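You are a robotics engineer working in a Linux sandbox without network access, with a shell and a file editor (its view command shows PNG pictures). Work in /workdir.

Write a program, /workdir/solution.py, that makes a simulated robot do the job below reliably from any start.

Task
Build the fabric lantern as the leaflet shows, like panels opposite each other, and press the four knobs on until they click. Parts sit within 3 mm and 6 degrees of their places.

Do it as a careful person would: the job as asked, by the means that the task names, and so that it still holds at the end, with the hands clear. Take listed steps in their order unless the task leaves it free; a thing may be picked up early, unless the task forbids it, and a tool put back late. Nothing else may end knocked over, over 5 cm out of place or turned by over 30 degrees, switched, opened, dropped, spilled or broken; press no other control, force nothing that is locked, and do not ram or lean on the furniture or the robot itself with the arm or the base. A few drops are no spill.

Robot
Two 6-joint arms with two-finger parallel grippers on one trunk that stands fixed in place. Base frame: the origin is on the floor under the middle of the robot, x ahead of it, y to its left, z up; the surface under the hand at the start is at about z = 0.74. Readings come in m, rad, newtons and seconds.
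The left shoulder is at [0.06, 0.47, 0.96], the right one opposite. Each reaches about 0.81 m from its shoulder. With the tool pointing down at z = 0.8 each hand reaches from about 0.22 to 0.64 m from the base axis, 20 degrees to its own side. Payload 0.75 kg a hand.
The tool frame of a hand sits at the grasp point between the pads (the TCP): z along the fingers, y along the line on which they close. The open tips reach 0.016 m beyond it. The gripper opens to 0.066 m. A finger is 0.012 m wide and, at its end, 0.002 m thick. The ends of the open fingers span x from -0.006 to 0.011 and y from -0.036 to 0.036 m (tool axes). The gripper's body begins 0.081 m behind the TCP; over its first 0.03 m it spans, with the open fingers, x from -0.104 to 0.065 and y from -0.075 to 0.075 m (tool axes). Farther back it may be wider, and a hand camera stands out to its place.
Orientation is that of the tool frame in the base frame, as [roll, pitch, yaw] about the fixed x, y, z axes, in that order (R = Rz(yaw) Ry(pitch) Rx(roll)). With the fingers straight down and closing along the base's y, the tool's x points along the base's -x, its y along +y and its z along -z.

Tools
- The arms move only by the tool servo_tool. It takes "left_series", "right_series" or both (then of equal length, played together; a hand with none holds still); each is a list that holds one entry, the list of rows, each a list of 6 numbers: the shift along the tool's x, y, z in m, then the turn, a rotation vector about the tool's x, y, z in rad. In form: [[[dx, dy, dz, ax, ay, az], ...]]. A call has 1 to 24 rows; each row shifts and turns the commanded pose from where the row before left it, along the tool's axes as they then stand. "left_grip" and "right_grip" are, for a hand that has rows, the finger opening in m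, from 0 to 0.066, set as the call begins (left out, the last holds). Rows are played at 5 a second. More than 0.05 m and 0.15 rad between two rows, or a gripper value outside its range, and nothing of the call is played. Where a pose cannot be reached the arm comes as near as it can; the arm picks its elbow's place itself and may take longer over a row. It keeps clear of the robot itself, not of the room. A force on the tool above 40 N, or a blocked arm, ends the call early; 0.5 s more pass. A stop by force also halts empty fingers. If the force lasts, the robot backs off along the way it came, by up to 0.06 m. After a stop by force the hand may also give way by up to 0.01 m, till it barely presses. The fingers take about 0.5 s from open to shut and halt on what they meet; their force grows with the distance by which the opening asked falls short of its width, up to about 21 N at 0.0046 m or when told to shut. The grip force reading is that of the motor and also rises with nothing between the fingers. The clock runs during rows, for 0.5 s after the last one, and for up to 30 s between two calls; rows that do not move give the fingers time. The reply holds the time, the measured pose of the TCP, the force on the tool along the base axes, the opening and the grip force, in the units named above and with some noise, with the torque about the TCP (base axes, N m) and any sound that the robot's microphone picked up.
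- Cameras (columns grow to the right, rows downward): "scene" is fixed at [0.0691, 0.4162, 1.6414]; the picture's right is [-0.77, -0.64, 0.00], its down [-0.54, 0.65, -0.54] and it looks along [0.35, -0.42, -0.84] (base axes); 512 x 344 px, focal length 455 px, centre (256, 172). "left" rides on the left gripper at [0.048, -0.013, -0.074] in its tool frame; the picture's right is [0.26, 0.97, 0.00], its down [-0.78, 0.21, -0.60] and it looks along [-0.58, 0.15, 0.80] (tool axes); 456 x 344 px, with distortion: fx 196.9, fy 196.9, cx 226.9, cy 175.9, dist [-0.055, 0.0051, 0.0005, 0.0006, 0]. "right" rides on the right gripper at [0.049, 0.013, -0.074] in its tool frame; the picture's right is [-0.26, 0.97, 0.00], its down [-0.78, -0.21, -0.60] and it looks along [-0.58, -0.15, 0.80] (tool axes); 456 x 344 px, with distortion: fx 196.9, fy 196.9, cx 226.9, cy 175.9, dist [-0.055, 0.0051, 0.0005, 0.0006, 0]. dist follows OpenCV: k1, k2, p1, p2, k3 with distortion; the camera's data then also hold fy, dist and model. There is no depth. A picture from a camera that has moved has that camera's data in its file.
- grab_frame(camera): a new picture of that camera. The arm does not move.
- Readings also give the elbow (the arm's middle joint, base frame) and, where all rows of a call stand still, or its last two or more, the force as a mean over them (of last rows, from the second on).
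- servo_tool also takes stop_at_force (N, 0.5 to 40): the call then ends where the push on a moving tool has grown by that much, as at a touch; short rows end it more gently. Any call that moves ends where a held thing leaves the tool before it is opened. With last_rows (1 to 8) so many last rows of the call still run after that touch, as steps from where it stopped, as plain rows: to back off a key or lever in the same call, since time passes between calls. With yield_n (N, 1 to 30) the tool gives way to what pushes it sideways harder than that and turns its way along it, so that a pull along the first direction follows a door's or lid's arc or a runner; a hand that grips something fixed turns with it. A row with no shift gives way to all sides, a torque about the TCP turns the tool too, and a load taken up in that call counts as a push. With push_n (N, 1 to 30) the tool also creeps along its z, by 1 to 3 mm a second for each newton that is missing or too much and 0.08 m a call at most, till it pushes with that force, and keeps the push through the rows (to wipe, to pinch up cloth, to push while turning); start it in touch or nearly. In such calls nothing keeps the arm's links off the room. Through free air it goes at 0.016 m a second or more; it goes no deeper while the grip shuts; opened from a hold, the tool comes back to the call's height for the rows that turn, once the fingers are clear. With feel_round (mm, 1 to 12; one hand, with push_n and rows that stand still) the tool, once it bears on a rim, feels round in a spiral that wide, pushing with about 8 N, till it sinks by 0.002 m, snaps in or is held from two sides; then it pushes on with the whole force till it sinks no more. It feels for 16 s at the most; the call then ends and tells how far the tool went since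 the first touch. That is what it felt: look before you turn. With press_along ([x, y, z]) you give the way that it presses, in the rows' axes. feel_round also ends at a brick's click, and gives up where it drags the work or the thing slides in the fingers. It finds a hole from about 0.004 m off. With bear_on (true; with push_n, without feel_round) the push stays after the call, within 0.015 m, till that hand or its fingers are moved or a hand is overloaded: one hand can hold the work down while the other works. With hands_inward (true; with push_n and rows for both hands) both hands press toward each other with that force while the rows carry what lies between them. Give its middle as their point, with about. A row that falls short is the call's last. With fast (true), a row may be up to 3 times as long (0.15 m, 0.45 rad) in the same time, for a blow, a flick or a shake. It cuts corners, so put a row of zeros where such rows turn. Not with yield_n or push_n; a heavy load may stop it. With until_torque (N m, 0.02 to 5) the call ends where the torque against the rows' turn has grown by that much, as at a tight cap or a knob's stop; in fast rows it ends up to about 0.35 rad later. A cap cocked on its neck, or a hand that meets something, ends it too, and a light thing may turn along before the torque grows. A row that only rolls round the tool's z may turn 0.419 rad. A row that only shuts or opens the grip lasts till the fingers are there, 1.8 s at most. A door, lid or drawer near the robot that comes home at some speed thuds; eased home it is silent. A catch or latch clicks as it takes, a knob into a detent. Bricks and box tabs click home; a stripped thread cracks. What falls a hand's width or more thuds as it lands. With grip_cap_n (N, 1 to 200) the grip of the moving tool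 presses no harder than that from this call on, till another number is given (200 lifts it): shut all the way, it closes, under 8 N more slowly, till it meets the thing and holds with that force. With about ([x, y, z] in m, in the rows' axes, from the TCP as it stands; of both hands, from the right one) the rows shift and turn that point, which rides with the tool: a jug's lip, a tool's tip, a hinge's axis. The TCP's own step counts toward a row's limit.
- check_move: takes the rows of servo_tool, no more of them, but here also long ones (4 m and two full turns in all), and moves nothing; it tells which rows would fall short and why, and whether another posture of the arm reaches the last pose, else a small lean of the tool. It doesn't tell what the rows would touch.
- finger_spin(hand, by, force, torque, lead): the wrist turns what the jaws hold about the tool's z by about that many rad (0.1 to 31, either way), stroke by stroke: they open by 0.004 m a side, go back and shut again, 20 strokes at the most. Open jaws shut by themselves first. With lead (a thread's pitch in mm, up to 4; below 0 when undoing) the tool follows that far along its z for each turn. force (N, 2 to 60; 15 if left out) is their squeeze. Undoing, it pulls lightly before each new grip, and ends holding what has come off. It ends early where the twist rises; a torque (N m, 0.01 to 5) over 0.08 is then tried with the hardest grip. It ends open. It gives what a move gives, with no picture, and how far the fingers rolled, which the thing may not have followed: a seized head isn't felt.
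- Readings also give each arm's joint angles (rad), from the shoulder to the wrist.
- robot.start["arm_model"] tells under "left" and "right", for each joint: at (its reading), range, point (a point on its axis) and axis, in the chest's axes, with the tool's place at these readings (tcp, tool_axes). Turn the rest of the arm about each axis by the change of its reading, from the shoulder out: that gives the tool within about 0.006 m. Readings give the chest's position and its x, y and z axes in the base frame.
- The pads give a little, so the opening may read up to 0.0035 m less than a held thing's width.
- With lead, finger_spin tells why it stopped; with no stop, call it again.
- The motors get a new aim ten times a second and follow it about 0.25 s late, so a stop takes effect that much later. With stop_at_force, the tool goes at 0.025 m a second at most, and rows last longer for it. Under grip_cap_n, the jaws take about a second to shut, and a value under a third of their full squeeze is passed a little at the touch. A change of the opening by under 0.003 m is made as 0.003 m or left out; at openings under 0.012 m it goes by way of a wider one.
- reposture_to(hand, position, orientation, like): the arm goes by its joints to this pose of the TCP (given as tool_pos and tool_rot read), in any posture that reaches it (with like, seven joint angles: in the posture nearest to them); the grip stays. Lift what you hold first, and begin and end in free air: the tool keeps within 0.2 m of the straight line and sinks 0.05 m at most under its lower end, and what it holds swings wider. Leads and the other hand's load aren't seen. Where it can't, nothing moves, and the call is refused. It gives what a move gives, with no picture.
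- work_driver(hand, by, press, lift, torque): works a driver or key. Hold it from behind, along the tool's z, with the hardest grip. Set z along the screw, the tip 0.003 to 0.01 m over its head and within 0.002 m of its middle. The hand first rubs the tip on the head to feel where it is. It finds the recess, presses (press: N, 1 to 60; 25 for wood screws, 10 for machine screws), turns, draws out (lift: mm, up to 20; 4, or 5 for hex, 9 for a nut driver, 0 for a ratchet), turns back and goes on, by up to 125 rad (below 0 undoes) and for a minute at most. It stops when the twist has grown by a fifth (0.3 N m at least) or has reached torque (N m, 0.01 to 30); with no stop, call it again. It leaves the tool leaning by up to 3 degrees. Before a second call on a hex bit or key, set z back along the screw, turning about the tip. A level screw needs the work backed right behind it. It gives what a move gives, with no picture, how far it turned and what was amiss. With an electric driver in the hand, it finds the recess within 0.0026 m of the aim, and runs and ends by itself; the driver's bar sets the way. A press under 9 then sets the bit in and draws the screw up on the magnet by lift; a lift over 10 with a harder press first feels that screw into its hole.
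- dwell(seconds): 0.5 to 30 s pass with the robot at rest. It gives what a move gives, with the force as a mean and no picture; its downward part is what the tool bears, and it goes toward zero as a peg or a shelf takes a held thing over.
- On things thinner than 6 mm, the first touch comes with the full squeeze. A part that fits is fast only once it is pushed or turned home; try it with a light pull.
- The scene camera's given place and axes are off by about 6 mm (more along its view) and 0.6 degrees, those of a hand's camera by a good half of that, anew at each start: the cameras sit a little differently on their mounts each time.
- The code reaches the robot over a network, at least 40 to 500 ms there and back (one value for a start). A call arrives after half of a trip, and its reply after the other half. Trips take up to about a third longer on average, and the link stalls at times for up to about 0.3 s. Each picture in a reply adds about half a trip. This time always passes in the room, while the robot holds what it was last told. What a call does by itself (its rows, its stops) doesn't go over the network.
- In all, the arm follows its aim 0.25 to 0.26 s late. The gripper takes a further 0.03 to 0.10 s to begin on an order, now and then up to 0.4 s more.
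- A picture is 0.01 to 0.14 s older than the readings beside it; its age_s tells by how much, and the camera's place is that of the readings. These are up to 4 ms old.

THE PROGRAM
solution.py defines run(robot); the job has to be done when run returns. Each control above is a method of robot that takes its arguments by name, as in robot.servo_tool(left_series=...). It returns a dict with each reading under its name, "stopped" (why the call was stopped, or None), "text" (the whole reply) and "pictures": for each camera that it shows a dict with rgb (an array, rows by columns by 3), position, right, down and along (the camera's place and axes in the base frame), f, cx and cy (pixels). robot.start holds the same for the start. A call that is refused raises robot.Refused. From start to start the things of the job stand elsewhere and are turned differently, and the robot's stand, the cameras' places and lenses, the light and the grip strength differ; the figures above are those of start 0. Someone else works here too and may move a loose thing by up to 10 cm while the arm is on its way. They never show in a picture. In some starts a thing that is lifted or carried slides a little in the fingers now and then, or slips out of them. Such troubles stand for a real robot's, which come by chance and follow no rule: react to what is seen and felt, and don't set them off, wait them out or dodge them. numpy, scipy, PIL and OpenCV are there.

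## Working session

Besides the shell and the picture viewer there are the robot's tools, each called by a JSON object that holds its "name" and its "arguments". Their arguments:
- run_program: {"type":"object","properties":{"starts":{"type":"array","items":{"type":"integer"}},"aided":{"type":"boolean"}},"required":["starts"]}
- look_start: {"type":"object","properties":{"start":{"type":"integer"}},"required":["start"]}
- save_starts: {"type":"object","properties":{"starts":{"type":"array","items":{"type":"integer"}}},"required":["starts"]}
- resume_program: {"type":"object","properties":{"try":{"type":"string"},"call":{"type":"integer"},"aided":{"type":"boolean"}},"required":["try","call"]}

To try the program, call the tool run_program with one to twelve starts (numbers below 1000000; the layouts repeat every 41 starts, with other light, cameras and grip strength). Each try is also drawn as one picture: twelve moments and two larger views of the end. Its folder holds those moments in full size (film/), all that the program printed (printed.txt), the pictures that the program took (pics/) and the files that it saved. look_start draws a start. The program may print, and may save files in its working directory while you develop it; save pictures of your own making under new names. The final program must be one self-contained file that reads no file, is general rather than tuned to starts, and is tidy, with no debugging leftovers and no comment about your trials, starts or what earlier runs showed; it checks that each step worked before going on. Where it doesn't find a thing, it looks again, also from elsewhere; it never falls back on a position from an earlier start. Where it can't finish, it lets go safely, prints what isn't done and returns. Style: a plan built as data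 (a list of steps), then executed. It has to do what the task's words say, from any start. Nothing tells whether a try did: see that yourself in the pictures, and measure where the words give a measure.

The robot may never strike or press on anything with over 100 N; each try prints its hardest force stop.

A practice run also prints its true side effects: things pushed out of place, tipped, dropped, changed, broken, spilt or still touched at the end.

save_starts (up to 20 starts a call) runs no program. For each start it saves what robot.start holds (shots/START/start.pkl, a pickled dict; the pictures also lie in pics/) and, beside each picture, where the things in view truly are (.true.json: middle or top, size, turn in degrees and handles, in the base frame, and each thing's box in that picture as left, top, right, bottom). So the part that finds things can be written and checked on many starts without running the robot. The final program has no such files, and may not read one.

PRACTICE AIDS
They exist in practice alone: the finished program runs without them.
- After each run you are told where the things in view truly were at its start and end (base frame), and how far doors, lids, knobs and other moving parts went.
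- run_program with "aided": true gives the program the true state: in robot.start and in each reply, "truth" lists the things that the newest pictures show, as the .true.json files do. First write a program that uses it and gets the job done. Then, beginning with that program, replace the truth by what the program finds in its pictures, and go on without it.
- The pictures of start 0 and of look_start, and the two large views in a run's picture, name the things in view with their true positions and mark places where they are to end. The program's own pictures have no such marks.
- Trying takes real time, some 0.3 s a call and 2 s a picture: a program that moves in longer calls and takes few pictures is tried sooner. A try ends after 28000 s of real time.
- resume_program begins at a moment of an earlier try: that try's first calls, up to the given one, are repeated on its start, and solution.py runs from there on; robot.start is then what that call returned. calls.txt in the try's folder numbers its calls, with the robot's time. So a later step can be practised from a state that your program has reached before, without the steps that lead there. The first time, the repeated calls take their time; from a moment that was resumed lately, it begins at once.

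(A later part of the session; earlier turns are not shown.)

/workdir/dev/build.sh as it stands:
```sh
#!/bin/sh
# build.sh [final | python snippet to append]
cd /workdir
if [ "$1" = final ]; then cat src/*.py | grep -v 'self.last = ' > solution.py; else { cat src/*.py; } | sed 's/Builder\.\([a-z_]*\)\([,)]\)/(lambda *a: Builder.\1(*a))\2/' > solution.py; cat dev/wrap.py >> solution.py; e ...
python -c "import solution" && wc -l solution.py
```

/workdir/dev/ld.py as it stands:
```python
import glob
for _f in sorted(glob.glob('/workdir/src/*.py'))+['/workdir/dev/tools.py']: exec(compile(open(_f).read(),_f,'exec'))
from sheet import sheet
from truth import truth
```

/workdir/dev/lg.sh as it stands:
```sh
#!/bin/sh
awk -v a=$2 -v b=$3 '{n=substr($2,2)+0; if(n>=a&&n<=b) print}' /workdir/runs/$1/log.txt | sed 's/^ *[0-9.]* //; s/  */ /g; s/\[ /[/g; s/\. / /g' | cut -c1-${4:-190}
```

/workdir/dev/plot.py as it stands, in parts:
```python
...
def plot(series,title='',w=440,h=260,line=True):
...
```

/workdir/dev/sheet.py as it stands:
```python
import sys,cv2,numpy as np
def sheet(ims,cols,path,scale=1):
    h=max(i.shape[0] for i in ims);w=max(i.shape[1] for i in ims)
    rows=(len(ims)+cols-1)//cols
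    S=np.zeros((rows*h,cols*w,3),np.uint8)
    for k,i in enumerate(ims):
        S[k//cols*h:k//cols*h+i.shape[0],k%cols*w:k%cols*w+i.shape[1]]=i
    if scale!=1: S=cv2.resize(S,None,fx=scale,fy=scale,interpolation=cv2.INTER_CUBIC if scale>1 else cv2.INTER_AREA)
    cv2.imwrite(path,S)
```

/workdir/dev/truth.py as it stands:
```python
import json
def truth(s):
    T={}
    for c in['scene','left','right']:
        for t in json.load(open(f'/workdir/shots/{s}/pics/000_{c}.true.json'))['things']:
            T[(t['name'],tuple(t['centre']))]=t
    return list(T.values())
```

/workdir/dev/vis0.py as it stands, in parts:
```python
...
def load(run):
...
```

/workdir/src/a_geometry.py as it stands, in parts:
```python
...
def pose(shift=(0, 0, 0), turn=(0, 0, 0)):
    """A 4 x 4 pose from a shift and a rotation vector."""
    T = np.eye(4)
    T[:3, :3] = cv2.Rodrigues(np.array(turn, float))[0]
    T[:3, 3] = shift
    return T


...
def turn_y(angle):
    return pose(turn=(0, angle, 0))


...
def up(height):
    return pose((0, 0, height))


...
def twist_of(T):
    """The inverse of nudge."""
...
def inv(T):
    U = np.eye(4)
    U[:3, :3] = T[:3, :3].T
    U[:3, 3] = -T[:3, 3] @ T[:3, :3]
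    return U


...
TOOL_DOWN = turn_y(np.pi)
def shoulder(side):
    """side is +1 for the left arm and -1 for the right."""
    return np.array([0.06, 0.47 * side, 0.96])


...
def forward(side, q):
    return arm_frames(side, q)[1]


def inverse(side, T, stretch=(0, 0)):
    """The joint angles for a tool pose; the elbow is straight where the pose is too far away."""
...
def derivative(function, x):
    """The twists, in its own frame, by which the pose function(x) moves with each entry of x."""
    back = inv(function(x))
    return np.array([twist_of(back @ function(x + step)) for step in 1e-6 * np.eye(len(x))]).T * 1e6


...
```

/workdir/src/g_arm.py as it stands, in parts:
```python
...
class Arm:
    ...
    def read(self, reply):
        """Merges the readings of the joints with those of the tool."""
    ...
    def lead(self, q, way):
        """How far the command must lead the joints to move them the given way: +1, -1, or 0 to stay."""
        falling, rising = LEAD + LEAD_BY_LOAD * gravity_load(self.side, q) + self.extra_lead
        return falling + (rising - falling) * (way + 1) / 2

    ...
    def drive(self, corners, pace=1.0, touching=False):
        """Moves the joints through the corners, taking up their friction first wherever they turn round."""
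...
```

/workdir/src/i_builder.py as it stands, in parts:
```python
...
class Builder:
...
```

View /workdir/start0/pics/000_scene.png

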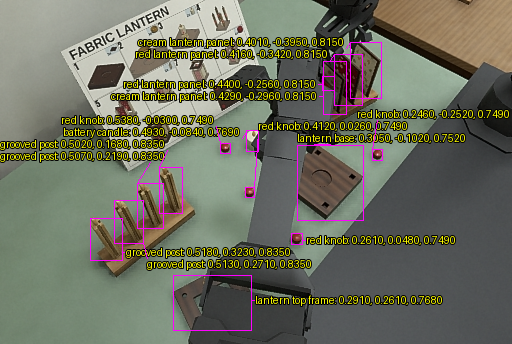

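```bash
cd /workdir; cat /tmp/p.py; cat dev/plot.py; python - <<'E'
import pickle,numpy as np
np.set_printoptions(suppress=True,linewidth=220,precision=1)
O=pickle.load(open('runs/017_start3/out.pkl','rb'))
for name,X in O[:4]:
    print(name)
    Q=X[:,:6]+X[:,6:12]
    for j in range(6): print(j,' '.join('%.1f'%v for v in Q[:,j]))
E
```

```text
exec(open('/workdir/dev/ld.py').read())
from plot import plot
O=pickle.load(open(sorted(glob.glob('/workdir/runs/*/out.pkl'))[-1],'rb'))
sheet([plot([(np.arange(len(X)),X[:,6+j]-X[0,6+j]*(j in(1,2))) for j in range(6)],n,w=500,h=300) for n,X in O],3,'/workdir/v/b.png')
import cv2,numpy as np
COL=[(200,0,0),(0,0,220),(0,150,0),(200,0,200),(0,160,200),(0,0,0),(200,200,0)]
def plot(series,title='',w=440,h=260,line=True):
    im=np.full((h,w,3),255,'u1');X=np.concatenate([s[0] for s in series]);Y=np.concatenate([s[1] for s in series])
    x0,x1,y0,y1=X.min(),X.max()+1e-9,Y.min(),Y.max()+1e-9
    P=lambda x,y:(int(40+(x-x0)/(x1-x0)*(w-50)),int(h-20-(y-y0)/(y1-y0)*(h-40)))
    for t in np.linspace(0,1,5):
        y=y0+t*(y1-y0);x=x0+t*(x1-x0);cv2.line(im,P(x0,y),P(x1,y),(225,)*3);cv2.putText(im,'%.3g'%y,(0,P(x0,y)[1]),0,.35,(0,0,0));cv2.putText(im,'%.3g'%x,(P(x,y0)[0]-15,h-5),0,.35,(0,0,0))
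    for s,c in zip(series,COL*9):
        p=[P(*a) for a in zip(*s)]
        if line: cv2.polylines(im,[np.array(p)],False,c)
        for a in p: cv2.circle(im,a,2,c,-1)
    cv2.putText(im,title,(50,14),0,.45,(0,0,0));return im
j4 +1
0 -1.1 -1.1 -1.2 -1.2 -1.1 -1.1 -1.2 -1.6 -1.5 -1.5 -1.5 -1.1 -0.9 -0.9 -0.9 -0.8 -0.8 -0.8 -0.1 0.1 0.1 0.1 0.1 -0.1 -0.1 -0.5 -0.5 -0.5 -0.5 -0.3 -0.3 -0.3 -0.3 -0.3 -0.3 -0.3 -0.2 -0.2 -0.2 -0.2 -0.2 -0.2 -0.3 -0.3 -0.3
1 18.2 18.0 17.1 17.1 17.0 17.0 17.1 17.1 17.1 17.0 17.2 16.8 16.7 16.7 16.7 16.5 17.0 17.0 16.8 16.8 16.9 16.9 16.8 16.6 16.7 16.7 16.6 16.6 16.6 16.5 16.5 16.5 16.6 16.5 16.6 16.5 16.5 16.4 16.6 17.1 16.6 16.7 16.7 16.8 16.8
2 9.2 9.1 9.5 9.5 9.5 9.5 9.5 9.5 9.5 9.6 9.7 10.1 10.1 10.1 10.1 9.5 8.2 8.2 8.1 8.1 8.0 8.0 7.9 7.4 7.3 7.1 7.6 7.6 7.6 7.7 7.7 7.6 7.1 6.9 6.8 6.7 6.8 6.7 6.3 5.1 6.3 6.5 6.2 6.3 6.3
3 0.3 0.3 0.3 0.3 0.4 0.4 -1.7 0.0 0.1 0.1 0.1 2.3 2.3 2.3 2.3 -1.5 -1.5 -1.5 -2.0 -1.9 -1.9 -1.9 -1.9 0.1 0.1 1.7 1.7 1.7 1.7 -2.1 -2.1 -2.1 -2.1 -2.1 -2.1 -2.1 -0.1 -0.1 -0.1 -0.1 -0.1 -0.1 -3.3 -3.3 -3.3
4 2.0 2.0 1.6 1.6 1.7 1.7 7.5 5.5 5.6 5.7 5.8 9.4 9.5 9.5 9.5 23.0 22.2 22.2 22.3 22.3 22.2 22.2 22.2 28.9 28.8 28.6 27.1 27.1 27.1 32.3 32.3 32.2 36.3 36.2 36.1 36.1 39.3 39.3 40.7 41.1 40.7 40.8 45.6 45.6 45.6
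5 -2.0 -2.0 -2.0 -2.0 -2.0 -2.0 -1.9 -2.0 -2.0 -2.0 -2.0 -2.0 -2.0 -2.0 -2.0 -1.9 -1.9 -1.9 -1.8 -1.8 -1.8 -1.8 -1.8 -1.9 -1.9 -2.0 -2.0 -2.0 -2.0 -2.0 -2.0 -2.0 -2.0 -2.0 -2.0 -2.0 -1.9 -1.9 -1.9 -1.9 -1.9 -1.9 -2.0 -2.0 -2.0
j4 -3
0 -1.1 -1.1 -1.0 -1.0 -1.0 -1.0 -1.0 -1.0 -1.0 -1.0 -1.0 -1.1 -0.9 -0.9 -0.9 -0.9 -0.9 -0.8 -0.8 -1.0 -1.0 -0.9 -1.0 -1.0 -0.9
1 18.3 18.2 18.1 18.1 18.0 18.0 18.0 17.9 18.0 17.8 18.4 18.1 18.0 18.0 18.1 18.1 18.2 18.0 17.9 18.2 18.4 18.4 18.1 18.2 18.3
2 8.1 8.0 7.8 7.8 7.6 7.6 7.6 7.5 7.0 7.4 5.8 5.7 5.9 5.5 5.4 5.6 5.5 5.9 5.7 5.6 5.7 5.8 5.5 5.5 5.4
3 0.4 0.4 0.4 0.4 0.4 0.4 0.4 0.4 0.4 0.4 0.4 0.4 0.5 0.5 0.5 0.5 0.5 0.5 0.5 0.5 0.5 0.5 0.4 0.4 0.4
4 1.7 1.5 -5.6 -5.6 -5.6 -14.7 -14.7 -14.7 -23.2 -24.6 -22.8 -31.6 -35.3 -31.8 -44.0 -43.9 -44.0 -47.3 -47.4 -59.8 -59.8 -57.7 -70.7 -70.7 -68.8
5 -2.0 -2.0 -2.0 -2.0 -2.0 -2.0 -2.0 -2.0 -2.0 -2.0 -2.0 -2.0 -1.9 -1.9 -2.0 -2.0 -2.0 -2.0 -2.0 -2.0 -2.0 -2.0 -0.2 -0.2 -0.2
j4 +6
0 -1.2 -1.3 -1.3 -1.2 -1.1 -1.0 -1.1 -1.1 -1.0 -1.0 -0.8 -0.9 -1.1 -0.7 -1.1
1 18.7 18.5 18.3 18.2 18.6 18.6 18.1 18.7 18.8 18.5 18.1 18.3 18.3 18.2 18.3
2 7.9 8.1 8.0 7.9 7.2 7.1 7.0 7.0 6.9 6.6 7.4 7.3 7.7 7.6 8.5
3 0.3 -1.8 0.3 0.3 -1.6 -1.5 1.4 -1.7 -1.7 0.3 -3.2 0.4 0.3 -3.4 0.3
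4 5.1 15.3 26.4 26.3 36.4 36.3 45.4 55.1 54.0 59.0 63.9 67.7 75.1 82.0 85.7
5 -2.0 -2.0 -2.1 -2.1 -2.1 -2.0 -2.0 -2.1 -2.1 -2.1 -2.1 -2.0 -2.1 -2.0 -2.1
j1 +1
0 -1.3 -1.3 -1.1 -1.1 -1.1 -1.1 -1.0 -0.5 -0.6 -0.6 -0.5 -0.6 -1.0 -1.0 -1.0 -0.7 -1.0 -1.0 -0.8 -0.8 -0.1 0.2 0.2 0.4 0.3 0.2 0.5 0.5 0.5 0.2 0.2 0.2 0.2 0.5 0.5 0.4 0.3 0.3 0.3 0.3
1 18.2 18.1 18.1 18.1 18.2 18.3 18.3 18.5 23.3 23.2 23.2 23.2 23.5 24.4 24.5 29.9 30.3 30.5 30.5 30.6 31.6 31.5 31.7 33.8 34.7 34.7 37.1 36.9 37.0 42.0 41.9 42.0 42.0 42.1 43.6 44.0 52.7 52.8 52.7 53.1
2 8.9 9.0 9.0 9.0 8.7 8.8 8.8 8.6 5.4 5.1 5.1 5.1 5.4 5.0 5.1 4.8 4.1 4.1 4.1 4.1 3.4 3.4 3.6 4.0 4.3 4.0 4.1 5.3 5.4 4.0 3.8 3.7 3.6 3.3 3.1 3.5 1.4 1.3 1.1 1.0
3 0.3 0.3 0.4 0.4 0.3 0.3 0.4 -3.3 -1.2 -1.1 -1.1 -1.2 0.5 0.5 0.5 -1.5 -1.6 -1.6 -1.5 -1.5 -2.0 -1.9 -1.7 -3.8 -3.7 -3.8 -3.7 -3.7 -3.7 0.1 0.3 0.3 0.4 0.5 0.5 0.4 0.2 0.2 0.2 0.2
4 3.5 2.7 2.7 2.7 0.3 0.3 0.3 5.0 7.0 6.8 4.9 4.9 0.1 0.3 0.3 9.9 7.5 7.5 7.4 7.4 7.4 3.5 0.6 5.9 6.1 5.9 3.8 3.2 3.2 9.7 9.6 9.5 9.4 7.0 7.3 5.4 14.3 14.2 14.1 11.9
5 -1.9 -1.9 -1.9 -1.9 -2.0 -2.0 -2.0 -2.0 -1.9 -1.9 -1.9 -1.9 -2.0 -2.0 -2.0 -2.0 -1.9 -1.9 -1.9 -1.9 -1.8 -1.9 -1.8 -1.9 -1.9 -1.9 -1.9 -1.9 -1.9 -1.9 -1.9 -1.9 -1.9 -1.9 -1.9 -1.9 -1.9 -1.9 -1.9 -1.9
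```

```bash
cd /workdir; cat dev/ld.py; cat > /tmp/p.py <<'E'
exec(open('/workdir/dev/ld.py').read())
from plot import plot
O=pickle.load(open('/workdir/runs/017_start3/out.pkl','rb'))
sd=-1
T=pose(shoulder(sd)*[1,1,0],(0,0,-.1))@pose((.45,0,1.04))@TOOL_DOWN
q0=inverse(sd,T);P=[]
for n,X in O:
    Q=q0+(X[:,:6]+X[:,6:12]-X[0,6:12])*1e-3;tau=[]
    for q,x in zip(Q,X):
        J=derivative(lambda q:forward(sd,q),q);R=forward(sd,q)[:3,:3]
        tau.append(-J.T@np.r_[x[12:15]@R,x[15:18]@R]*1e-3)
    tau=np.array(tau);q0=Q[-1];i=np.arange(len(X))
    if n in('j4 +1','j4 -3','j1 +1','j0 +1'):
        P+=[plot([(i,X[:,6+j]-X[0,6+j]) for j in range(6)],n+' q-cmd',w=500,h=260),plot([(i,tau[:,j]) for j in range(3)],n+' tau012',w=500,h=260),plot([(i,tau[:,j]) for j in range(3,6)],n+' tau345',w=500,h=260)]
sheet(P,3,'/workdir/v/b.png')
E
OMP_NUM_THREADS=1 python /tmp/p.py
```

```text
import glob
for _f in sorted(glob.glob('/workdir/src/*.py'))+['/workdir/dev/tools.py']: exec(compile(open(_f).read(),_f,'exec'))
from sheet import sheet
from truth import truth
```

View /workdir/v/b.png

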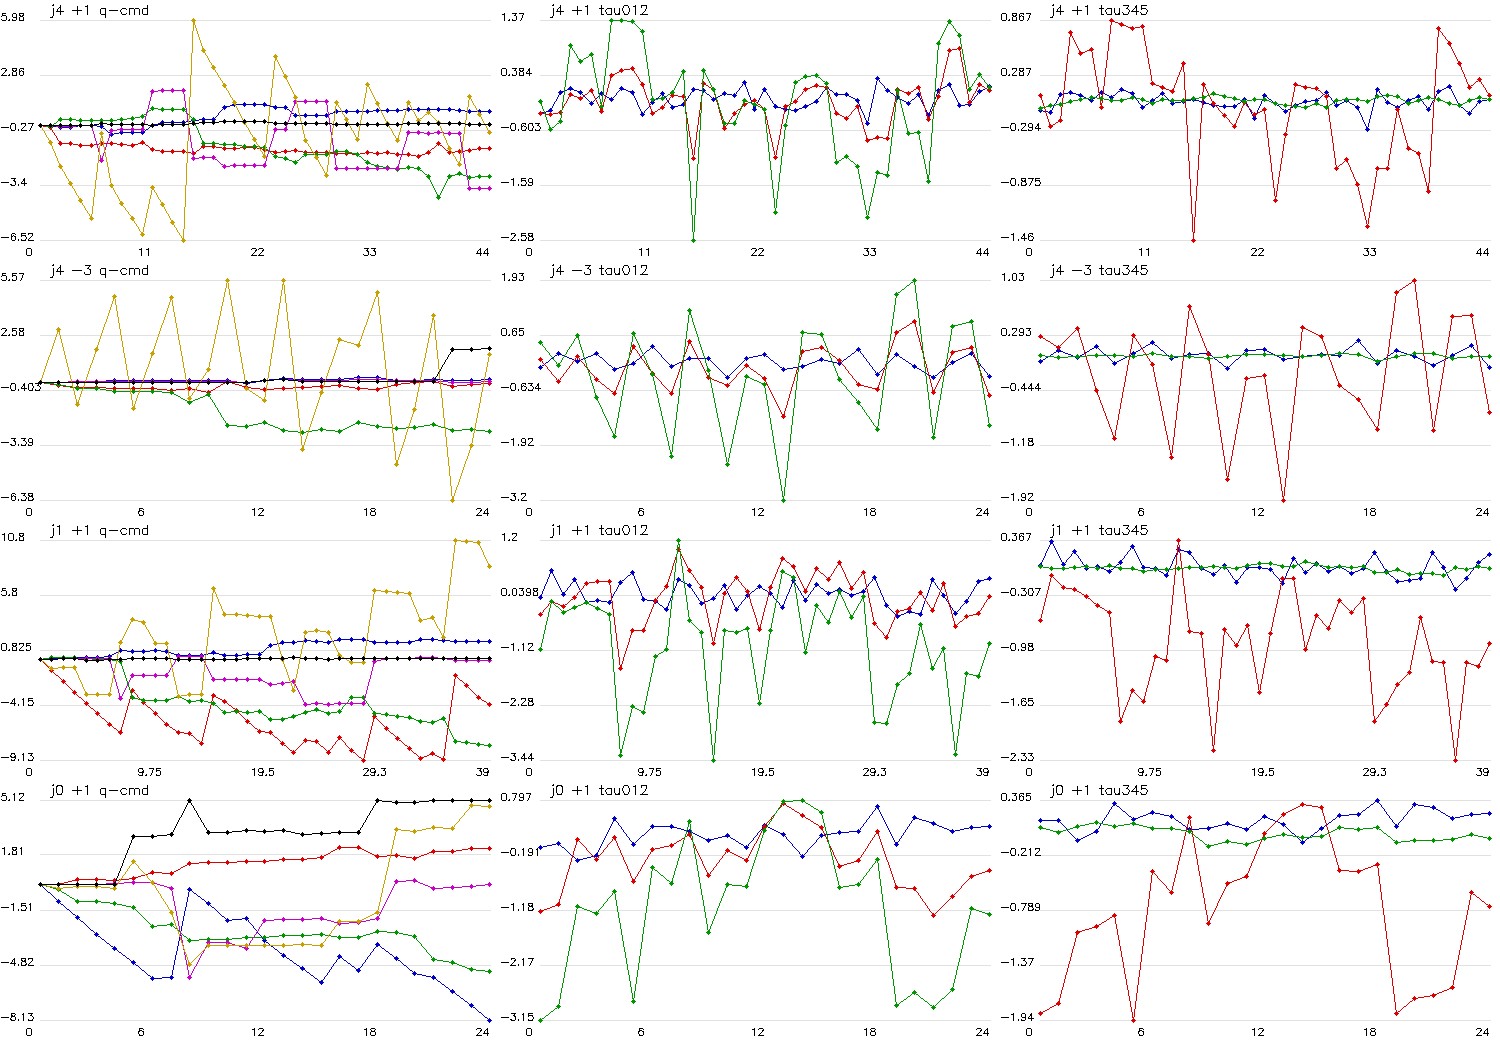

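```bash
cd /workdir; ls runs/016_start3 runs/014_start3 dev; python - <<'E'
import pickle,numpy as np
np.set_printoptions(suppress=True,linewidth=220,precision=1)
O=pickle.load(open('runs/016_start3/out.pkl','rb'))
print(type(O),len(O))
for name,X in O[:12]:
    X=np.array(X);print(name,X.shape)
E
head -c 1500 runs/016_start3/log.txt; sed -n 5,12p runs/016_start3/calls.txt | cut -c1-300
```

```text
dev:
build.sh
cal1.pkl
cal1.py
cal2.py
cal3.py
collect.py
colour.py
dims.py
e1.py
e2.py
e3.py
e4.py
e5.py
e6.py
e7.py
e8.py
fing.pkl
fing.py
groove.py
kin.py
kinsim.py
lag.py
lag2.py
ld.py
lg.sh
ov.py
plot.py
sheet.py
t1.py
t2.py
t3.py
t4.py
tools.py
truth.py
vis0.py
wrap.py

runs/014_start3:
calls.txt
film
film.png
log.txt
pics
printed.txt
solution.py

runs/016_start3:
calls.txt
film
film.png
log.txt
o0000l.jpg
o0000r.jpg
pics
printed.txt
rec2.pkl
solution.py
zero sd [0.3 0.2 0.7 0.1 0.2 0. ] j4 [0.7 0.7 0.6 1.  1.  1.  1.  1.1 1.1] dt 1.1
z 1e-05 sd [0.5 0.1 0.1 0.2 0.1 0.8] j4 [1.2 0.9 0.9 0.9 1.  0.9 1.  1.  1. ] dt 1.1
z 0.0003 sd [0.2 0.1 0.6 0.  0.8 0.9] j4 [2.5 1.5 2.4 1.4 2.4 2.9 3.9 2.8 3.8] dt 1.1
z 0.001 sd [0.1 0.2 1.8 0.  2.2 0.1] j4 [ 3.4 -0.   1.8 -1.5  3.4  2.   5.4  3.7  5.6] dt 1.1
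z 0.003 sd [0.2 0.4 5.7 0.2 2.4 0.1] j4 [7.2 0.3 5.1 1.7 3.9 0.3 3.9 0.4 4.9] dt 1.1
ry 0.0001 sd [0.1 0.3 1.8 0.  1.4 0. ] j4 [4.8 4.5 3.6 3.7 3.7 4.  4.  0.4 1.7] dt 1.1
ry 0.002 sd [0.1 0.8 1.1 0.  1.4 0. ] j4 [-1.1  1.8 -1.   1.8 -1.   1.7 -1.   1.8 -1. ] dt 1.1
there and back sd [0.4 0.1 0.4 0.8 0.4 0. ] j4 [1.  0.9 1.2 1.1 1.1 0.7 1.1 1.8 1.9] dt 1.3
many small sd [0.3 0.2 5.2 0.3 2.7 0.4] j4 [ 4.  -1.3  2.5 -0.8  7.4  0.7  1.9 -1.3  3.9] dt 2.9
other hand sd [0.  0.1 0.  0.  0.  0. ] j4 [4.  4.  4.  4.  4.  3.9 3.9 3.9 3.9] dt 0.9
rep same sd [0.1 0.2 0.9 0.1 0.7 0. ] j4 [3.9 3.7 2.5 2.  2.  2.1 2.1 2.1 2.2] dt 0.9
rep j4 sd [0.1 0.2 0.5 1.2 4.1 0. ] j4 [-5.9  0.4 -5.5  5.4  1.1  2.4  2.5  7.2 -0.9] dt 0.9
rep big sd [ 0.3 12.7  8.3  0.8  5.   0. ] j4 [ 1.7  1.  -1.8  7.6 -2.1  5.8 -5.   9.5 -5. ] dt 0.9
5 7.8 s servo_tool
6 8.8 s servo_tool
7 9.9 s servo_tool
8 11.0 s servo_tool
9 12.1 s servo_tool
10 13.1 s servo_tool
11 14.2 s servo_tool
12 15.2 s servo_toolTraceback (most recent call last):
  File "<stdin>", line 3, in <module>
FileNotFoundError: [Errno 2] No such file or directory: 'runs/016_start3/out.pkl'
```

```bash
cd /workdir; tail -n 32 runs/016_start3/solution.py | cut -c1-260
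```

```text
    except Exception: traceback.print_exc(file=sys.stdout)
    finally:
        log('real %.0f cpu %.0f'%(time.time()-t,time.process_time()));pickle.dump((D['rec'],D['moves']),open('rec2.pkl','wb'));sys.stdout=out
def _run(r):
    global log
    log=lambda *a:None
    b=Builder(r);a=b.arms[1];sd=-1
    T=pose(shoulder(sd)*[1,1,0],(0,0,-.1))@pose((.45,0,1.04))@TOOL_DOWN
    a.drive([inverse(sd,T)]);a.push(0)
    def test(name,f,n=9):
        X=[];t=D['t']
        for i in range(n):
            f(i);X.append((a.q-a.command)*1e3)
        X=np.array(X);print(name,'sd',X.std(0),'j4',X[:,4],'dt %.1f'%((D['t']-t)/n))
    def rows(R,**k):
        C=forward(sd,a.command)
        for x in R: C=C@nudge(np.array(x,float))
        a.command=inverse(sd,C);a.send([[float(y) for y in x] for x in R],**k)
    Z=[0]*6
    test('zero',lambda i:rows([Z,Z]))
    for s in(1e-5,3e-4,1e-3,3e-3): test('z %g'%s,lambda i:rows([[0,0,s*(-1)**i,0,0,0],Z]))
    for s in(1e-4,2e-3): test('ry %g'%s,lambda i:rows([[0,0,0,0,s*(-1)**i,0],Z]))
    test('there and back',lambda i:rows([[0,0,.003,0,0,0],[0,0,-.003,0,0,0],Z]))
    test('many small',lambda i:rows([[0,0,3e-4*(-1)**i,0,0,0]]*10+[Z]))
    test('other hand',lambda i:b.arms[0].send([[0,0,.002*(-1)**i,0,0,0]]))
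    def rep(c):
        a.command=c;T=forward(sd,c)
        a.read(r.reposture_to(hand='right',position=T[:3,3].tolist(),orientation=Rotation.from_matrix(T[:3,:3]).as_euler("xyz").tolist(),like=np.insert(c,2,0).tolist()))
    c=a.command.copy()
    test('rep same',lambda i:rep(c))
    test('rep j4',lambda i:rep(c+np.eye(6)[4]*.01*(-1)**i))
    test('rep big',lambda i:rep(c+np.array([0,.03,.03,0,.03,0])*(-1)**i))
```

```bash
cd /workdir; cat > /tmp/x.py <<'E'
def _run(r):
    global log
    log=lambda *a:None
    b=Builder(r);Z=[0.]*6;OUT=[]
    Ts=[pose(shoulder(1)*[1,1,0],(0,0,-.6))@pose((.56,0,1.04))@turn_y(-.45)@TOOL_DOWN,pose(shoulder(-1)*[1,1,0],(0,0,.3))@pose((.46,0,1.05))@TOOL_DOWN]
    feet=[inv(T)@pose(T[:3,3]-[0,0,.15],(0,0,y)) for T,y in zip(Ts,(-.6,.3))]
    for a,T in zip(b.arms,Ts): a.drive([inverse(a.side,T)])
    def stroke(h,n,d,rest):
        S={};G=[]
        for a,T in zip(b.arms,Ts):
            g=pose(d)@T;G.append(g);qs=[inverse(a.side,up(h*(1-k/n))@g) for k in range(n+1)];w=np.sign((qs[-1]-qs[0]).round(5))
            rows=[]
            for c in [qs[0]+a.lead(qs[0],-w)]*(1+rest)+[q+a.lead(q,w) for q in qs[1:]]:
                rows.append(twist_of(inv(forward(a.side,a.command))@forward(a.side,c)).round(9).tolist());a.command=c
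            S[a.name+'_series']=[rows+[Z]]
        o=r.servo_tool(**S)
        for a in b.arms: a.read(o)
        return np.r_[tuple((inv(g@f)@a.reading@f)[:3,3]*1e3 for a,g,f in zip(b.arms,G,feet))],np.r_[tuple((a.q-a.command)*1e3 for a in b.arms)]
    for h,n,rest in((.005,1,1),(.01,1,1),(.025,1,1),(.01,4,1),(.01,10,1)):
        X,Q=map(np.array,zip(*[stroke(h,n,np.array([0,0,-.001*max(i-6,0)]),rest) for i in range(14)]))
        print(h,n)
        for k in range(6): print('LLLRRR'[k],'rtz'[k%3],X[:,k])
        OUT.append((h,n,X,Q))
    pickle.dump(OUT,open('out.pkl','wb'))
E
dev/build.sh "$(cat /tmp/x.py)"
```

```text
1850 solution.py
```

{"name": "run_program", "arguments": {"starts": [3], "aided": true}}

```text
start 3: the program ran to its end; ended at 144 s after 74 calls; force stops 0; side effects: none; picture: runs/018_start3/film.png
truly, at the start (base frame, m): lantern base middle [0.311, -0.286, 0.752], turned 9.0 degrees; brass candle cup middle [0.522, -0.069, 0.75], turned 32.0 degrees; battery candle middle [0.606, 0.076, 0.769], turned 21.0 degrees; grooved post middle [0.567, 0.379, 0.835], turned -168.0 degrees; red lantern panel middle [0.558, -0.185, 0.815], turned -29.0 degrees; grooved post middle [0.578, 0.328, 0.835], turned 102.0 degrees; cream lantern panel middle [0.538, -0.222, 0.815], turned -29.0 degrees; grooved post middle [0.588, 0.277, 0.835], turned 102.0 degrees; red lantern panel middle [0.515, -0.264, 0.815], turned -29.0 degrees; grooved post middle [0.598, 0.226, 0.835], turned -168.0 degrees; cream lantern panel middle [0.488, -0.311, 0.815], turned -29.0 degrees; lantern top frame middle [0.489, 0.06, 0.768], turned 92.0 degrees; red knob middle [0.469, 0.215, 0.749], turned -141.0 degrees; red knob middle [0.367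, 0.046, 0.749], turned -74.0 degrees; red knob middle [0.36, 0.102, 0.749], turned 68.0 degrees; red knob middle [0.432, 0.367, 0.749], turned -69.0 degrees
truly, at the end (base frame, m): lantern base middle [0.311, -0.286, 0.752], turned 9.0 degrees; brass candle cup middle [0.522, -0.069, 0.75], turned 32.0 degrees; battery candle middle [0.606, 0.076, 0.769], turned 21.0 degrees; grooved post middle [0.567, 0.379, 0.835], turned -168.0 degrees; red lantern panel middle [0.558, -0.185, 0.815], turned -29.0 degrees; grooved post middle [0.578, 0.328, 0.835], turned 102.0 degrees; cream lantern panel middle [0.538, -0.222, 0.815], turned -29.0 degrees; grooved post middle [0.588, 0.277, 0.835], turned 102.0 degrees; red lantern panel middle [0.515, -0.264, 0.815], turned -29.0 degrees; grooved post middle [0.598, 0.226, 0.835], turned -168.0 degrees; cream lantern panel middle [0.488, -0.311, 0.815], turned -29.0 degrees; lantern top frame middle [0.489, 0.06, 0.768], turned 92.0 degrees; red knob middle [0.469, 0.215, 0.749], turned -141.0 degrees; red knob middle [0.367, 0.046, 0.749], turned -74.0 degrees; red knob middle [0.36, 0.102, 0.749], turned 68.0 degrees; red knob middle [0.432, 0.367, 0.749], turned -69.0 degrees
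```

```bash
cd /workdir; cat runs/018*/log.txt
```

```text
0.005 1
L r [-0.8 -0.2  0.3 -0.1 -0.3 -1.4 -0.5 -0.2 -1.1 -0.7 -0.3  1.7  0.3  0.1]
L t [-0.4 -0.3  0.3  0.4  0.2  0.3  1.2  1.4  0.1 -0.  -0.   0.   0.1  0.2]
L z [ 1.5  4.2  0.8  1.2  1.4 -0.8 -0.9  1.6 -2.6  0.1  1.5  2.1  0.4  0.4]
R r [ 0.2  0.2 -0.3 -0.6 -1.  -0.7 -0.5 -0.3 -0.8 -0.6  0.  -0.3 -0.7 -0.3]
R t [-2.1 -2.  -1.9 -1.6 -1.5 -1.4 -1.3 -1.4 -1.3 -1.5 -1.4 -1.1 -1.1 -1.2]
R z [ 0.8  1.  -0.6 -0.1  0.7  0.2  0.4  2.1  1.4  0.7  1.6  1.6  0.4  0.5]
0.01 1
L r [ 0.4 -0.3  1.2  1.1  0.8 -0.6 -0.7 -0.3  1.1 -0.1 -0.4 -0.5  0.2 -0.6]
L t [ 0.2  0.3  0.5  0.5  0.7  0.7  0.7  0.9  0.7  0.7  1.   0.8 -0.8 -0.8]
L z [-1.3 -1.1  0.7 -0.  -1.8 -2.  -2.2 -2.2 -0.4  0.5 -2.5 -0.6 -0.8 -1. ]
R r [-0.7 -0.9 -0.1 -0.3  0.3  0.4 -0.3  0.4 -0.5 -1.5 -1.2 -0.4  0.8  0.3]
R t [-1.1 -1.1 -1.  -1.  -1.  -1.  -1.  -1.1 -1.  -0.9 -0.9 -0.9 -1.  -0.9]
R z [ 1.4  1.9  2.8  1.8  2.9  2.   1.5  2.2  0.9 -0.1  0.2  0.9  3.1  1.5]
0.025 1
L r [ 0.2  0.6  1.1  1.9  0.3  0.6  0.3  2.   1.3  0.1  1.   0.  -0.7 -1.5]
L t [-0.5 -0.5 -0.8 -0.3 -0.5 -0.4 -0.4 -0.2 -0.5 -0.3 -0.4  0.   0.   0.1]
L z [-2.5 -2.  -0.9 -1.4 -1.8 -1.4 -3.5 -0.5 -1.5 -1.5 -2.3 -2.8 -3.1 -2.1]
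R r [ 0.9  0.4 -0.4 -1.1 -1.7 -2.1 -1.4 -1.3 -0.3 -2.4 -1.  -1.9 -1.1 -1.7]
R t [-0.9 -0.7 -0.8 -0.8 -0.9 -0.8 -0.7 -0.7 -0.6 -0.6 -0.7 -0.7 -0.6 -0.8]
R z [-0.5 -1.6 -2.  -1.6 -1.9 -1.6 -0.5  0.4  0.2 -0.5  1.7  0.3  0.1 -1.1]
0.01 4
L r [ 0.2  1.1  0.4  0.4  0.5  0.5  1.4  0.4 -0.3  0.4 -0.2  1.1  1.1  0.3]
L t [-0.1  0.1  0.2  0.1  0.1  0.3  0.3  0.3  0.5  0.4  0.6 -0.6  0.5  0.5]
L z [ 1.4  1.5 -1.2  0.8 -0.4  0.3  0.9  1.2  0.5  1.9  0.4 -0.5  0.6  2.7]
R r [-0.2 -1.1 -0.5  0.8  0.3  0.1 -0.4 -0.2 -0.2 -0.  -0.4 -0.9 -0.5 -0.8]
R t [-0.9 -0.3 -0.2 -0.4 -0.3  0.3  0.2  0.2  0.2  0.1 -0.1 -0.2 -0.4 -0.2]
R z [ 2.4  1.5  2.5  2.4  0.8 -0.4  0.8  1.1  1.7  2.1  1.6  0.7  1.6 -0.5]
0.01 10
L r [1.1 0.6 0.9 1.4 2.6 2.4 2.8 3.6 3.4 3.6 4.9 4.8 4.5 4.1]
L t [ 0.7  0.9  1.   1.1 -0.1 -0.1 -0.1  0.   0.  -0.   0.2  0.3  0.2  0.3]
L z [3.7 1.7 2.  3.9 4.8 3.1 3.2 4.1 2.3 3.9 5.4 4.1 3.7 3.8]
R r [ 0.3 -0.9 -0.7  0.8 -0.5 -0.6  0.4 -0.9 -0.2 -0.4 -0.4 -0.7  0.2 -0.8]
R t [-0.2 -0.3  0.2  0.3 -0.7 -0.4 -0.6 -0.5 -0.5 -0.2 -0.2 -0.3 -0.  -0.5]
R z [1.6 0.  1.4 3.1 0.1 0.2 1.8 0.6 1.8 0.7 1.1 2.2 2.4 1.4]
```

```bash
cd /workdir
grep -n "insert post" runs/015_start0/log.txt | head -3; grep -n "insert post" runs/015_start2/log.txt | head; awk '/insert post/{f=1} f{print; n++} n>34{exit}' runs/015_start0/log.txt | sed 's/^ *[0-9.]* //; s/  */ /g; s/\[ /[/g; s/\. / /g' | cut -c1-170;  awk '/insert post/{f=1} f{print; n++} n>20{exit}' runs/015_start2/log.txt | sed 's/^ *[0-9.]* //; s/  */ /g; s/\[ /[/g; s/\. / /g' | cut -c1-170
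```

```text
(no output)
```

```bash
cd /workdir; for s in 0 2; do awk '/insert [a-z ]*post/{f=1} /fit post/{g=1} g&&/insert/{f=1} f{print; n++} n>24{exit}' runs/015_start$s/log.txt | sed 's/^ *[0-9.]* //; s/  */ /g; s/\[ /[/g; s/\. / /g' | cut -c1-150; echo; done; tail -3 runs/015_start0/log.txt | cut -c1-200
```

```text
c144 >insert post[273 -150 864.] base[302 -79 752.] right
c145 look r OFF [-3.6 -5.4 29.1 -13 -4.9 34.9] RK:100 cre!:66/84 *pos:92 red!:57/84 bas:73 top:71 can!:83 cup!:29 kno:91 kno:84
c146 move l 4 [272.7 -143 924.7] F [-0.8 -2 0.1] open 17.4 OFF [-0.7 -0.6 30.6 3.9 2.2 1.5]
c147 move l 3 [273.7 -141.7 916.2] F [-0.9 1.6 1.2] open 17.4 OFF [1.7 0.3 22.1 4 -5.5 -0.7]
c148 look l OFF [2.5 -0.1 21.7 1.9 -6 -0.5] *pos:80 bas:98 RK:100 red!:78 cre!:67 red!:67/56 cre!:44/86 kno:95
c149 look r OFF [2.3 0.8 21.8 8 -5.2 1.3] RK:100 cre!:69/86 *pos:97 red!:48/78 bas:65/77 top:73 can!:95 kno:86 kno:83
c150 move l 3 [272.5 -142.1 913.7] F [2 -6.8 1.9] open 17.4 OFF [-0.4 0.6 19.6 7 1.8 1.2]
c151 move l 5 [273.4 -144.4 910.5] F [4.5 -13.4 6.7] open 17.4 OFF [0.3 -4.2 16.4 -10.7 -3.5 -0.1]
c152 move l 3 [271.8 -141.5 910.8] F [3 -7.3 -3.6] open 17.4 OFF [-0.5 1 16.7 4.4 -0.4 0.7]
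c153 move l 5 [273.3 -144.4 910.2] F [5.1 -12.7 6.7] open 17.4 OFF [0.1 -4.9 16.1 -16.3 -3.1 -0.2]
c154 move l 3 [272.4 -143.9 917.5] F [-3.5 10 -1.9] open 17.4 OFF [-1.1 -2.6 23.4 -4.4 1.3 0.9]
c155 look l OFF [-0.7 0.4 23.4 11 1.7 -1.8] *pos:85 bas:98 RK:100 red:82 red!:54/46 cre!:72 kno:95
c156 look r OFF [-1.5 8.6 22.9 35.5 23 -42.9] RK:98 cre!:65/88 *pos:49/97 red!:52/78 bas:63/78 top:68/73 can!:92 cup!:0 kno:86 kno:75
c157 move l 4 [275.4 -147 914.6] F [3 -8 1.7] open 17.4 OFF [3.2 0.4 20 6.3 -5.5 -1.7]
c158 move l 6 [274.5 -149 910.3] F [4.4 -11.9 6.1] open 17.4 OFF [0.7 -3.7 15.7 -13.2 1.8 -3.4]
c159 move l 3 [273 -148.3 916.4] F [-2.3 8.3 -2.8] open 17.4 OFF [-1.6 -0.6 21.8 1 9.9 -0.2]
c160 move l 6 [274 -148.7 909.8] F [0.9 -4.5 3.8] open 17.4 OFF [0.1 -3.4 15.2 -14.6 3.2 -4.5]
c161 move l 3 [273.6 -148.1 916.2] F [-3.2 10.1 -2.6] open 17.4 OFF [-0.4 -1.1 21.6 -2.6 5.4 -1.5]
c162 look l OFF [0.7 1.7 22.2 57.3 -15 18.2] *pos:82 bas:100 RK:100 red!:76 cre!:75 red!:73 cre!:55/50 kno:95
c163 look r OFF [0.2 3.2 22.5 66.8 -13.8 24.7] RK:100 cre!:60/88 *pos:86 red!:44/79 bas:58/76 top:64/64 can!:85 cup!:0 kno:77 kno:93
c164 move l 5 [271.6 -141.2 910.2] F [3.7 -16.3 -1.6] open 17.4 OFF [-0.2 2.2 16.2 10.4 -3.8 -0.7]
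c165 move l 4 [272.7 -144.3 910.2] F [3.5 -10.1 5.1] open 17.4 OFF [-0.1 -4.5 16.3 -15.9 -6 -4.3]
c166 move l 3 [271.5 -142.3 914.1] F [-3 7.9 -3.2] open 17.4 OFF [-1.2 0.8 20.1 6.9 -0.8 -1.2]
c167 move l 6 [272.5 -144.1 910.2] F [3.4 -10 6.4] open 17.4 OFF [-0.8 -4.3 16.3 -16.1 -0.7 0 ]
c168 move l 3 [272.6 -140.8 911 ] F [-3.6 6.7 -3.4] open 17.4 OFF [1.2 1.9 17 8.2 -7.2 0.2]

c152 >insert post[274 -134 863.] base[300 -74 752.] right
c153 look r OFF [2.5 4.7 27.7 12.3 4.8 2.6] *pos:94 bas:80 RK!:100 top:97 can:74 cup!:19/67 kno:95 kno:100 kno:100
c154 move l 3 [274.4 -135.1 918.8] F [-2.5 10.3 0.4] open 17.3 OFF [3.6 3.4 24.2 11.5 -1 2.2]
c155 move l 3 [273.6 -136.5 912.3] F [3.7 -10 0.5] open 17.3 OFF [1.6 1.2 17.7 3.4 4.5 1.7]
c156 look l OFF [1.8 1.3 17.3 3.4 4.8 7.3] *pos:86 bas:100 RK:86 cre!:63/61 can!:100
c157 look r OFF [1.8 1.4 17.4 2.3 5 7.7] bas:80 *pos:95 RK!:100 top:96 can:68/72 cup!:19/67 kno:95 kno:100 kno:100
c158 move l 3 [274.4 -138.6 919.5] F [-2.4 10.1 -1.9] open 17.3 OFF [2.7 -2.4 24.9 -7.6 -2.5 5.9]
c159 move l 7 [273.5 -138.8 910.4] F [5 -12.8 5.8] open 17.3 OFF [1.5 -2.9 15.8 -12.3 -0.1 4.6]
c160 move l 3 [271 -137.6 914.5] F [-3.5 8.4 -3.2] open 17.3 OFF [-1.3 0.8 19.8 -0.2 6.4 -3.8]
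c161 move l 5 [272.2 -138.3 903.1] F [-5.8 13.9 -1.1] open 17.3 OFF [0.2 0.9 8.5 9.6 1 -4.2]
c162 move l 6 [272.8 -138.4 895.2] F [2.4 -6.4 3.4] open 17.1 OFF [0.4 0.2 0.6 5.8 3.9 -2.5]
c162 >let_go left 
c162 >push left 0
c163 move l 2 [272.8 -138.6 898.1] F [-0.2 0.9 1 ] open 17.1 
c164 move l 1 [272.9 -138.7 898.3] F [-2.9 6.6 0.2] open 36.2 
c165 move l 7 [267 -122.7 936.7] F [6.6 -16.2 0 ] open 36.2 
c166 look r OFF [0.1 -0.4 0.8 0.7 5.3 -3.9] bas:80 pos:91 RK!:100 top:96 can:81 cup!:19/62 kno:95 kno:100 kno:100
c167 look l OFF [-0.2 -0.3 0.7 -1.2 2.1 -2.7] pos:93 bas:98 RK:83 red:79 cre:74 can:100
c167 >fit post[50 50 24.]
c167 >seize post[489 343 835.] left cost 1.7 lean 25 goal [365 -102 764.]
c168 move l 1 [266.7 -122.6 937 ] F [6.3 -14.1 -0.4] open 36.2 
c169 move l 18 [472.2 345.3 931.7] F [-7.4 4 -0.7] open 36.2 
c170 look l pos:90 pos:93 RK:100 pos:98
c171 move l 6 [487 343.2 899 ] F [0.6 -0.2 3.1] open 36.2 
c172 move l 3 [488.6 342.7 891.9] F [-5.4 0.9 1 ] open 36.2 

 443.2 c259    move r 27 [ 286.6 -463.5 1067.5] F [ 1.2  0.5 -5.1] open 56.2 
Not done: stand post 1 in its socket; stand post 2 in its socket
 443.2 c259  real 675 cpu 36
```

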